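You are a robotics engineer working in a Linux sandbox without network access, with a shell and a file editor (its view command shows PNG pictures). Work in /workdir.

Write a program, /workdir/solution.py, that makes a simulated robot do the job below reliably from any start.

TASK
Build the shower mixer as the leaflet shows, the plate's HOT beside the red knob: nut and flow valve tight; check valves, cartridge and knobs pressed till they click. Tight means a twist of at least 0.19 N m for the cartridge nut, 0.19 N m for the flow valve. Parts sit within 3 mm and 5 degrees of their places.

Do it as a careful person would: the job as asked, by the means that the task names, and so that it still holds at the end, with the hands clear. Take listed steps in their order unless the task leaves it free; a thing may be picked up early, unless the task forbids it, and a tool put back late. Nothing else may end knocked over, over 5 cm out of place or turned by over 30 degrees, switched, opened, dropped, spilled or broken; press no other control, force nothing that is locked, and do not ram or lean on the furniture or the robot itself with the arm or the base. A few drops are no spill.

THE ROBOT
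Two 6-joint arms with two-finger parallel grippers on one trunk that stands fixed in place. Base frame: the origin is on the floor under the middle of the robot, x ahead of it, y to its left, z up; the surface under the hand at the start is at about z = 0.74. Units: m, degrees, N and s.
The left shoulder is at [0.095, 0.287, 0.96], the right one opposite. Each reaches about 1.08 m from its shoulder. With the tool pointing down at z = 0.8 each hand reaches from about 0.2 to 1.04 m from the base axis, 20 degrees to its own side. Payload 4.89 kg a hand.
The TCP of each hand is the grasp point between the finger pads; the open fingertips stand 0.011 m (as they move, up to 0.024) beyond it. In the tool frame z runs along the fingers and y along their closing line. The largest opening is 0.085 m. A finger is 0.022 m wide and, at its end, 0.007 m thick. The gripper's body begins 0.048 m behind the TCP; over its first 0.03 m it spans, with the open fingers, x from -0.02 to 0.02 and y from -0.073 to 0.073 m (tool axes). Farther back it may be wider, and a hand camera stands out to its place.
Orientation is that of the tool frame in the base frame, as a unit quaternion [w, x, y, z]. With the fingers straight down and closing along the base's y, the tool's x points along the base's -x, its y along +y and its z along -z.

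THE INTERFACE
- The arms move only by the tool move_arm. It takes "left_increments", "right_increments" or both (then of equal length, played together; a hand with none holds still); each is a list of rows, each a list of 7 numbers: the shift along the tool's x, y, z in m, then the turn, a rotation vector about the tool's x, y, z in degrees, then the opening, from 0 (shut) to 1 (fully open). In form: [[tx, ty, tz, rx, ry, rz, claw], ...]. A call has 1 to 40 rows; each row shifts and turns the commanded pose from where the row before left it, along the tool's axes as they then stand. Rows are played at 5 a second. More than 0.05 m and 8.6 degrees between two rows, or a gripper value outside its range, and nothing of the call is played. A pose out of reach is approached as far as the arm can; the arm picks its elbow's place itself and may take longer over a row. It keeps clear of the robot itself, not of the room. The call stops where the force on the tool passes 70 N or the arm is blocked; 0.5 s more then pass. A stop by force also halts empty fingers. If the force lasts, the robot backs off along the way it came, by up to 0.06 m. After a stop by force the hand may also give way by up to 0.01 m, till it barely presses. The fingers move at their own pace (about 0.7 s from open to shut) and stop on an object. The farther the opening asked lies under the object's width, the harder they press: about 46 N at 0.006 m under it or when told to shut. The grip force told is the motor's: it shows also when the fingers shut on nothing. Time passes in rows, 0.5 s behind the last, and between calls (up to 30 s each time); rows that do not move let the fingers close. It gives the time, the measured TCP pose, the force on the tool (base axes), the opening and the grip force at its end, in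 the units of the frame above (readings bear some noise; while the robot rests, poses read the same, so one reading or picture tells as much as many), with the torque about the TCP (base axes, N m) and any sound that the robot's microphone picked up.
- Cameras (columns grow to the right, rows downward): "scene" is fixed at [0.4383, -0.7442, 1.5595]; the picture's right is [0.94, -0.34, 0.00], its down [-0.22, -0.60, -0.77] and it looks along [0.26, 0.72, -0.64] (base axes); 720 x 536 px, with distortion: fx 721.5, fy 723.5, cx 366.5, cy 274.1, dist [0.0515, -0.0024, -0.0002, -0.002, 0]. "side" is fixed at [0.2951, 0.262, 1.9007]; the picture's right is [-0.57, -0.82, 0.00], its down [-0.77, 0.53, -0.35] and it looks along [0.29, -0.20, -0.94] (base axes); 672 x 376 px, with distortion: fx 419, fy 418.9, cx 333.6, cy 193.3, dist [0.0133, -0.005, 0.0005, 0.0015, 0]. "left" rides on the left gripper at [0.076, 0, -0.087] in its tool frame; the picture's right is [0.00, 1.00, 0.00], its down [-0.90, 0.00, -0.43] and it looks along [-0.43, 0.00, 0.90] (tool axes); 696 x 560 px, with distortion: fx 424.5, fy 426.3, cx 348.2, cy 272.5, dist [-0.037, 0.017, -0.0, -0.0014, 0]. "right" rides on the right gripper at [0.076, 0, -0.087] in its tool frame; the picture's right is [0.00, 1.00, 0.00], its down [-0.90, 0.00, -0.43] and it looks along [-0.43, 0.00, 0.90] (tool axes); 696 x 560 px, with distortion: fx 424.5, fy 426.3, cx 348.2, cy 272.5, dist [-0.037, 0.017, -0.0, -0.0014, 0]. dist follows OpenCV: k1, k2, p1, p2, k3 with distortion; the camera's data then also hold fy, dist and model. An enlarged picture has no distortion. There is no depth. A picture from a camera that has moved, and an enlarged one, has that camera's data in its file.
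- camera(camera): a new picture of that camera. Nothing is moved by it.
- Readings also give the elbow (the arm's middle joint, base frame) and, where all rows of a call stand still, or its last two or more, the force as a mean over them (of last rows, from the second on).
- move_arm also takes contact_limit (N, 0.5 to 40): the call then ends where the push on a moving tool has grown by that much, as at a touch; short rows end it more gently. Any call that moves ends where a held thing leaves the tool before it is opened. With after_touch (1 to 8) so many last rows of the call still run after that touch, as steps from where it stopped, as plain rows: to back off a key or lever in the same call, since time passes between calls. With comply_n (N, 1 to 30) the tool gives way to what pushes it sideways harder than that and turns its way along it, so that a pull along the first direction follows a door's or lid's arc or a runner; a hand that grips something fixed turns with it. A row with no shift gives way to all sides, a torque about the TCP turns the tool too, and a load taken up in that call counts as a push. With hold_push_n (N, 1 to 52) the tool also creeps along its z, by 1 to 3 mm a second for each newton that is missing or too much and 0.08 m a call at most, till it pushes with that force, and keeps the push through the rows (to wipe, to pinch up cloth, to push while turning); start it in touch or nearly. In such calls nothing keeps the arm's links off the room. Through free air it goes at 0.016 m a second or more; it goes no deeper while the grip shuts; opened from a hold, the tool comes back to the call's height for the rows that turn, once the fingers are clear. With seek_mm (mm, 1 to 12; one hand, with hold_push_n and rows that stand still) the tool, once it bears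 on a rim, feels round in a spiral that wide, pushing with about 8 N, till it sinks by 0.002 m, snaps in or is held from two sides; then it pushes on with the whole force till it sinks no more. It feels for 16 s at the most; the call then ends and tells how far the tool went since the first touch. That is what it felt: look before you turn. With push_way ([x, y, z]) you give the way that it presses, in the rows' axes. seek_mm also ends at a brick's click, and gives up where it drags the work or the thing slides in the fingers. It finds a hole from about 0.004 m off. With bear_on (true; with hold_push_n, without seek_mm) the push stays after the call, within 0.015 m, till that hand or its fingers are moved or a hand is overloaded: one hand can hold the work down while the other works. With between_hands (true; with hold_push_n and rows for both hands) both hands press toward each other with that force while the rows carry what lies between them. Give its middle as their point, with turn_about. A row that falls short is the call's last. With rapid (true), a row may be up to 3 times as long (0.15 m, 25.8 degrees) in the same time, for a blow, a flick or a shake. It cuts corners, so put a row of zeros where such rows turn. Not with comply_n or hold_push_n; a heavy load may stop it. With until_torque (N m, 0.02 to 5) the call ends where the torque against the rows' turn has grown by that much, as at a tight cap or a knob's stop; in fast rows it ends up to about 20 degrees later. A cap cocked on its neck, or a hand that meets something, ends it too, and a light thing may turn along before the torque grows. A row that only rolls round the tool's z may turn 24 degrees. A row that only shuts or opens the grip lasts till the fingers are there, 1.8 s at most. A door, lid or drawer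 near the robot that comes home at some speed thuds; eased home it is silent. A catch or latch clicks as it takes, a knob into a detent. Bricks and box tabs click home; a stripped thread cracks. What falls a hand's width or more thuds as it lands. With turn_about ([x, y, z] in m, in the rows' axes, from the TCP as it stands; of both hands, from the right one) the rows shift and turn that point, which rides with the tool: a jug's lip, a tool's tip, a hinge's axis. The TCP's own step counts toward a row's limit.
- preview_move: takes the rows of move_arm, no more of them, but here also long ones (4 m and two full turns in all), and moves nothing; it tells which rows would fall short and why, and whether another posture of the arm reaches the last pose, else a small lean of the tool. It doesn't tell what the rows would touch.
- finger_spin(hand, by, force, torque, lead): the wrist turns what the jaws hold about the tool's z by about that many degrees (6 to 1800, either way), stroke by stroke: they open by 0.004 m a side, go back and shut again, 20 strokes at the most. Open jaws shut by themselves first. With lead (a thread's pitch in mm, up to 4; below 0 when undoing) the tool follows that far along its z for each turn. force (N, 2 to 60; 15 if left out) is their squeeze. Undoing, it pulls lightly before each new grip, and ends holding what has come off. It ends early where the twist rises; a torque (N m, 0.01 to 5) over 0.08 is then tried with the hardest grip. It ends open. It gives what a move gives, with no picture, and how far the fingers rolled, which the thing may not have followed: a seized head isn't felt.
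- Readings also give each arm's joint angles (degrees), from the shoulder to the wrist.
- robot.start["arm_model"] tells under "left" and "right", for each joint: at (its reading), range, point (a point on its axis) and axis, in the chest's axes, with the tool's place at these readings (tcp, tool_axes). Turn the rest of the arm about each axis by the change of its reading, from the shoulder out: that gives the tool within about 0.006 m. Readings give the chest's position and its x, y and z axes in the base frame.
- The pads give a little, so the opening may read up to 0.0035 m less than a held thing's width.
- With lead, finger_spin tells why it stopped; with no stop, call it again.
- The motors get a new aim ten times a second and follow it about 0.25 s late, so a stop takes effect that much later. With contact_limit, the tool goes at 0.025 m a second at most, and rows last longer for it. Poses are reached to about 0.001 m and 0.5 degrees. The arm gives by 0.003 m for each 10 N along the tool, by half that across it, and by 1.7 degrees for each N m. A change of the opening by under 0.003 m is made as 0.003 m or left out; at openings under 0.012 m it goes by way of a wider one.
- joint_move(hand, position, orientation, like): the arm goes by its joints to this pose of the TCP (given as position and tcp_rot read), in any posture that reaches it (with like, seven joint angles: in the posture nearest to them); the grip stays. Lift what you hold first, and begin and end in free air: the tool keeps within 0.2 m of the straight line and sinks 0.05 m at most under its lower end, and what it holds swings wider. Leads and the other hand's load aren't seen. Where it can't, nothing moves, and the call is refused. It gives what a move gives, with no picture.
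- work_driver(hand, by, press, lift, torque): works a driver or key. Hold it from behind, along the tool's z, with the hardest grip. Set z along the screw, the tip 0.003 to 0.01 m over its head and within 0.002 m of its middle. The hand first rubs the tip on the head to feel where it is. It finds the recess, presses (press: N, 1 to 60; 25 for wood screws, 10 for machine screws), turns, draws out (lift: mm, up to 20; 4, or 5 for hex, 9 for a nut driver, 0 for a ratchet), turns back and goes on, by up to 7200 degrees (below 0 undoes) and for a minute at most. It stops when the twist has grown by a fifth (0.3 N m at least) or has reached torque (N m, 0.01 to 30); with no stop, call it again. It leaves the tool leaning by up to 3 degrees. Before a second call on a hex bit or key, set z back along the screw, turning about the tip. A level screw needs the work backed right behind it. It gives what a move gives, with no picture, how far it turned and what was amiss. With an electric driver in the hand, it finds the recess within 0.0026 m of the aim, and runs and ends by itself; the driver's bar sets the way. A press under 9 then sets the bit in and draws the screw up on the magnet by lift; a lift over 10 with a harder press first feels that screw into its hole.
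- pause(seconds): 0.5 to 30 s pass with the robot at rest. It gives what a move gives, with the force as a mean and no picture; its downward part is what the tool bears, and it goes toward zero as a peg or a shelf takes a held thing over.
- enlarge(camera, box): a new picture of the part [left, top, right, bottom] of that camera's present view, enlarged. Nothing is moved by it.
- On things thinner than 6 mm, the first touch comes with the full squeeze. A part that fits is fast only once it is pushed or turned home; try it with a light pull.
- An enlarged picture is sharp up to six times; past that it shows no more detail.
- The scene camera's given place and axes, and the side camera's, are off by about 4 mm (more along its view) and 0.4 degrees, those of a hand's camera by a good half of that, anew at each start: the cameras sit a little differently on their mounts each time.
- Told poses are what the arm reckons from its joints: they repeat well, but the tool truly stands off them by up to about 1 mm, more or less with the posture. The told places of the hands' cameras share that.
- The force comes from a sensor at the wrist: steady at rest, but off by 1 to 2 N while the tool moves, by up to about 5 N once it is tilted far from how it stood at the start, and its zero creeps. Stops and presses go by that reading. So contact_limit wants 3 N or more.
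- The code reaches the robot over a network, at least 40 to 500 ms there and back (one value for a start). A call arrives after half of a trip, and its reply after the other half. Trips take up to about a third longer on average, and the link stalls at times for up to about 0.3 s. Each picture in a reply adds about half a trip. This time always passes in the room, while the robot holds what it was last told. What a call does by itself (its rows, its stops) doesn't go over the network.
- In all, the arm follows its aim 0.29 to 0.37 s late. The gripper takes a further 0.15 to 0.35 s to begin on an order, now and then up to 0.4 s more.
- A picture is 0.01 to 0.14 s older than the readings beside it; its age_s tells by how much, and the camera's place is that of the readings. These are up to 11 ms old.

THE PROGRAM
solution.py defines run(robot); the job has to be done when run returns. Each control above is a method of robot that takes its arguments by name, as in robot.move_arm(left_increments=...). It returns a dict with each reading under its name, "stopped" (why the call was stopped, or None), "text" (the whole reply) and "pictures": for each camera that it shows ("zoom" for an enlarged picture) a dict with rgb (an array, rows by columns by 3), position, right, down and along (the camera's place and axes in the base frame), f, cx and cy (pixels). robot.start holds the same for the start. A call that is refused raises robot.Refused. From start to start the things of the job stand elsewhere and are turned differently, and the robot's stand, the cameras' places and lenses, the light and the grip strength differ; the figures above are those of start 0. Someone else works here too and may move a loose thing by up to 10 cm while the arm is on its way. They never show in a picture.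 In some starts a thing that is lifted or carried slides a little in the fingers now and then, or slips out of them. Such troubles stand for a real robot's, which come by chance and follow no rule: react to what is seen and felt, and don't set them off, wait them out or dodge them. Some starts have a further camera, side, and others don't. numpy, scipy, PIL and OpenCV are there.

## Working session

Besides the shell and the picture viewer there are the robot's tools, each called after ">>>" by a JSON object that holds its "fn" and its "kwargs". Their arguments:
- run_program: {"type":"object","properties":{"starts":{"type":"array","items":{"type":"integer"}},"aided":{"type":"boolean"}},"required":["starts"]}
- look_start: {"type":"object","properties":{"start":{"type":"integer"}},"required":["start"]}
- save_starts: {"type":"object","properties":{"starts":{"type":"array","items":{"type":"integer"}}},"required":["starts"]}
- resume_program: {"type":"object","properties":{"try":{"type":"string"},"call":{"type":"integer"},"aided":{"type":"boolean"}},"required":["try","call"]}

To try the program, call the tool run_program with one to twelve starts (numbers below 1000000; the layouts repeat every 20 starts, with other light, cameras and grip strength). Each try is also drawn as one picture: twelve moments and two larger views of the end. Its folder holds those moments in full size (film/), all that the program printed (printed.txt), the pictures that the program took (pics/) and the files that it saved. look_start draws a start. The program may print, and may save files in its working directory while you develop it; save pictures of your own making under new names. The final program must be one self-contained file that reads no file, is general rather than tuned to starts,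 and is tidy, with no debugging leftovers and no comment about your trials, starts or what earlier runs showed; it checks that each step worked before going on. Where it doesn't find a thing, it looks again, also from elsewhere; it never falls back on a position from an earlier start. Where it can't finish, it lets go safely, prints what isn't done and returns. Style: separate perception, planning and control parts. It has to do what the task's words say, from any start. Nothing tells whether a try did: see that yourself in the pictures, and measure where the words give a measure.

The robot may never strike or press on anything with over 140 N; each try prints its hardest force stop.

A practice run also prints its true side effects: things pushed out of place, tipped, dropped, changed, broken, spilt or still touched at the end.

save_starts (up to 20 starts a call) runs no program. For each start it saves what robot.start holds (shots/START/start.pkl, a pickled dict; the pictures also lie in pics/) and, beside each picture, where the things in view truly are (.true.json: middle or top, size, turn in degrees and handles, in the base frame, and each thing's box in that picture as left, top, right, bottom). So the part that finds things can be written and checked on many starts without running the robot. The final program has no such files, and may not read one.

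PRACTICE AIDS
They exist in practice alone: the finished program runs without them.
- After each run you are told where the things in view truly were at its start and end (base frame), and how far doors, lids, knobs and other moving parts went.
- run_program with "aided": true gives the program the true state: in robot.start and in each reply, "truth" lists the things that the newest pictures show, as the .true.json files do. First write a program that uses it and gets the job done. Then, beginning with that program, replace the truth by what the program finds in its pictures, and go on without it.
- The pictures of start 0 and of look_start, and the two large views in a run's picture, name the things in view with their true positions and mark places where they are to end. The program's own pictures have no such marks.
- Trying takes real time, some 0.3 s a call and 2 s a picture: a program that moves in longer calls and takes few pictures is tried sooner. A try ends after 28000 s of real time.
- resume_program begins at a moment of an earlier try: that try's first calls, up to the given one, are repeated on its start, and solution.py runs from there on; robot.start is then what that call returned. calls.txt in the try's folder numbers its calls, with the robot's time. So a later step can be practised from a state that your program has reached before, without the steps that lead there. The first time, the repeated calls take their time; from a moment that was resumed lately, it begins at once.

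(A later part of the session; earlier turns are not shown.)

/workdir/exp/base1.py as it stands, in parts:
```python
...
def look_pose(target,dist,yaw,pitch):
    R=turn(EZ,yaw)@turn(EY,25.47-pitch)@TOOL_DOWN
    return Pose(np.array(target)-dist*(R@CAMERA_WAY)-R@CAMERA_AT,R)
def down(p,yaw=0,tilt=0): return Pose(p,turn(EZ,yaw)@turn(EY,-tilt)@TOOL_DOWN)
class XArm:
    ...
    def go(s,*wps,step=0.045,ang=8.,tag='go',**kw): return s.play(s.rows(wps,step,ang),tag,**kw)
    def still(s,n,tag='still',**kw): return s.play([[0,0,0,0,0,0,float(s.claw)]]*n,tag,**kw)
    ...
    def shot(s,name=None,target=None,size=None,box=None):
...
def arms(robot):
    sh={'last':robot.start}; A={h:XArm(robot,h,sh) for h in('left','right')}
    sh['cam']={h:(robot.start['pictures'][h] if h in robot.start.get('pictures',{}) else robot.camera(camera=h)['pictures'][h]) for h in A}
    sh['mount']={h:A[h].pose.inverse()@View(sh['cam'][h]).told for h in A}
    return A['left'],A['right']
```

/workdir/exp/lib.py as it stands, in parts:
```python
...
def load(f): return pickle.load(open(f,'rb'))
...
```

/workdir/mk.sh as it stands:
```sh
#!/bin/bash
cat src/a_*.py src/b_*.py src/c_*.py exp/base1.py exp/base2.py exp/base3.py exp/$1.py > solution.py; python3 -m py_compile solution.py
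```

```bash
cd /workdir && python3 - <<'EOF'
import pickle,numpy as np
np.set_printoptions(precision=3,suppress=True,linewidth=200)
for s in range(20):
    d=pickle.load(open(f'shots/{s}/start.pkl','rb')); print(s,d['left_position'],d['right_position'],d['left_tcp_rot'],d['chest position'],list(d['pictures']))
print(d.keys()); 
import json; print(json.dumps(d['arm_model'],default=lambda a:np.array(a).tolist()))
EOF
cat > exp/s1.py <<'EOF'
def run(robot):
    L,R=arms(robot); k=0
    for A,ys in ((L,[.42]),(R,[.02,-.38])):
        for y in ys:
            for x,d,pitch in ((.84,.48,25),(.53,.44,0))[::1 if y!=-.38 else -1]:
                A.go(look_pose([x,y,.74],d,0,pitch)); A.still(1); A.shot(f'sv{k}'); k+=1
        A.go(down([.40,.62 if A is L else -.62,1.08]))
EOF
./mk.sh s1
```

```text
0 [0.5874, 0.4203, 1.0885] [0.5475, -0.1213, 1.0974] [0.0, 0.0, 1.0, 0.0] [-0.0001, -0.0001, 0.9601] ['scene', 'right', 'left', 'side']
1 [0.5572, 0.0614, 1.1021] [0.4849, -0.2792, 1.087] [0.0, 0.0, 1.0, 0.0] [-0.0, -0.0001, 0.9599] ['scene', 'right', 'left', 'side']
2 [0.5511, 0.303, 1.1142] [0.6141, -0.2153, 1.122] [0.0, 0.0, 1.0, 0.0] [0.0001, -0.0, 0.9601] ['scene', 'right', 'left', 'side']
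3 [0.6616, 0.3112, 1.0725] [0.512, -0.2273, 1.0416] [0.001, 0.0, 1.0, 0.0] [-0.0002, 0.0, 0.9599] ['scene', 'right', 'left', 'side']
4 [0.4916, 0.2688, 1.095] [0.5813, -0.2458, 1.0786] [0.0, 0.0, 1.0, 0.0] [-0.0, -0.0001, 0.9599] ['scene', 'right', 'left', 'side']
5 [0.6194, 0.3927, 1.0259] [0.5439, -0.1352, 1.0437] [0.001, 0.0, 1.0, 0.0] [0.0, 0.0001, 0.9599] ['scene', 'right', 'left', 'side']
6 [0.5401, 0.4199, 1.0995] [0.5572, -0.0629, 1.0264] [-0.001, 0.001, 1.0, -0.001] [-0.0, -0.0, 0.96] ['scene', 'right', 'left', 'side']
7 [0.6105, 0.4364, 1.0169] [0.5461, -0.1259, 1.1024] [0.001, 0.0, 1.0, 0.0] [0.0002, 0.0, 0.9601] ['scene', 'right', 'left', 'side']
8 [0.581, 0.241, 1.0388] [0.5298, -0.1836, 1.0899] [-0.001, 0.001, 1.0, 0.0] [0.0001, 0.0002, 0.9599] ['scene', 'right', 'left', 'side']
9 [0.605, 0.427, 1.0544] [0.5509, -0.1038, 1.1078] [0.0, 0.0, 1.0, 0.0] [0.0001, 0.0001, 0.9599] ['scene', 'right', 'left', 'side']
10 [0.5778, 0.3414, 1.116] [0.5441, -0.1349, 1.0457] [0.0, 0.0, 1.0, 0.0] [0.0002, 0.0, 0.96] ['scene', 'right', 'left', 'side']
11 [0.6028, 0.3176, 1.1027] [0.5239, -0.1996, 1.0451] [0.0, 0.0, 1.0, 0.0] [-0.0, 0.0, 0.9599] ['scene', 'right', 'left', 'side']
12 [0.568, 0.3646, 1.0967] [0.5258, -0.1938, 1.0738] [0.0, 0.0, 1.0, 0.0] [-0.0, 0.0001, 0.96] ['scene', 'right', 'left', 'side']
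13 [0.6576, 0.2845, 1.0637] [0.5048, -0.2436, 1.0647] [0.0, 0.0, 1.0, 0.0] [-0.0, 0.0002, 0.96] ['scene', 'right', 'left', 'side']
14 [0.6339, 0.2786, 1.0847] [0.6578, -0.1994, 1.0303] [0.0, 0.0, 1.0, 0.0] [-0.0001, 0.0001, 0.9601] ['scene', 'right', 'left', 'side']
15 [0.5535, 0.2406, 1.1094] [0.54, -0.1509, 1.0447] [0.0, 0.0, 1.0, 0.0] [-0.0001, -0.0001, 0.9599] ['scene', 'right', 'left', 'side']
16 [0.5738, 0.4484, 1.0669] [0.5594, 0.0049, 1.0673] [0.0, 0.0, 1.0, -0.001] [-0.0001, 0.0, 0.9599] ['scene', 'right', 'left', 'side']
17 [0.5587, 0.0411, 1.084] [0.5464, -0.452, 1.0874] [0.0, 0.001, 1.0, -0.001] [0.0001, -0.0001, 0.9599] ['scene', 'right', 'left', 'side']
18 [0.6043, 0.2344, 1.0281] [0.5702, -0.2561, 1.1162] [0.0, 0.001, 1.0, 0.0] [0.0, 0.0, 0.9601] ['scene', 'right', 'left', 'side']
19 [0.6179, 0.3706, 1.083] [0.5443, -0.1332, 1.0975] [0.0, 0.0, 1.0, 0.0] [0.0, -0.0001, 0.96] ['scene', 'right', 'left', 'side']
dict_keys(['stopped', 'text', 'time', 'left_position', 'left_tcp_rot', 'left_wrist_force', 'left_torque', 'left_width', 'left_finger_force', 'left_joint angles', 'left_elbow', 'right_position', 'right_tcp_rot', 'right_wrist_force', 'right_torque', 'right_width', 'right_finger_force', 'right_joint angles', 'right_elbow', 'chest position', 'chest axes', 'pictures', 'arm_model'])
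{"left": {"at": [-8.81, 7.55, 0.0, 90.71, 98.26, 89.98, -8.81], "range": [[-170.0, 170.0], [-95.0, 112.0], [0.0, 0.0], [2.0, 164.0], [-66.0, 273.0], [-170.0, 170.0], [-175.0, 175.0]], "point": [[0.06, 0.42, 0.0], [0.0811, 0.2836, 0.0], [0.0811, 0.2836, 0.0], [0.1163, 0.4216, 0.4213], [0.4996, 0.481, 0.365], [0.5191, 0.3555, 0.365], [0.6179, 0.3708, 0.265]], "axis": [[0.0, 0.0, -1.0], [-0.1531, 0.9882, 0.0], [0.0, 0.0, 0.0], [-0.1531, 0.9882, 0.0], [0.1531, -0.9882, 0.0], [0.9882, 0.1531, -0.0001], [0.0, 0.0003, 1.0]], "slides": [false, false, false, false, false, false, false], "tcp": [0.6179, 0.3708, 0.1229], "tool_axes": [[-1.0, 0.0, 0.0], [0.0, 1.0, -0.0003], [0.0, -0.0003, -1.0]]}, "right": {"at": [16.89, 7.67, 0.0, 88.43, 96.15, 90.06, 16.82], "range": [[-170.0, 170.0], [-95.0, 112.0], [0.0, 0.0], [2.0, 164.0], [-66.0, 273.0], [-170.0, 170.0], [-175.0, 175.0]], "point": [[0.06, -0.42, 0.0], [0.0199, -0.288, 0.0], [0.0199, -0.288, 0.0], [0.1123, -0.3968, 0.4212], [0.4852, -0.2836, 0.3795], [0.4483, -0.162, 0.3795], [0.5441, -0.1331, 0.2796]], "axis": [[0.0, 0.0, 1.0], [-0.2906, 0.9569, 0.0], [0.0, 0.0, 0.0], [-0.2906, 0.9569, 0.0], [0.2906, -0.9569, 0.0], [-0.9569, -0.2906, -0.0008], [0.0011, -0.0007, -1.0]], "slides": [false, false, false, false, false, false, false], "tcp": [0.5443, -0.1332, 0.1375], "tool_axes": [[-1.0, -0.0013, -0.0011], [-0.0013, 1.0, -0.0007], [0.0011, -0.0007, -1.0]]}}
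```

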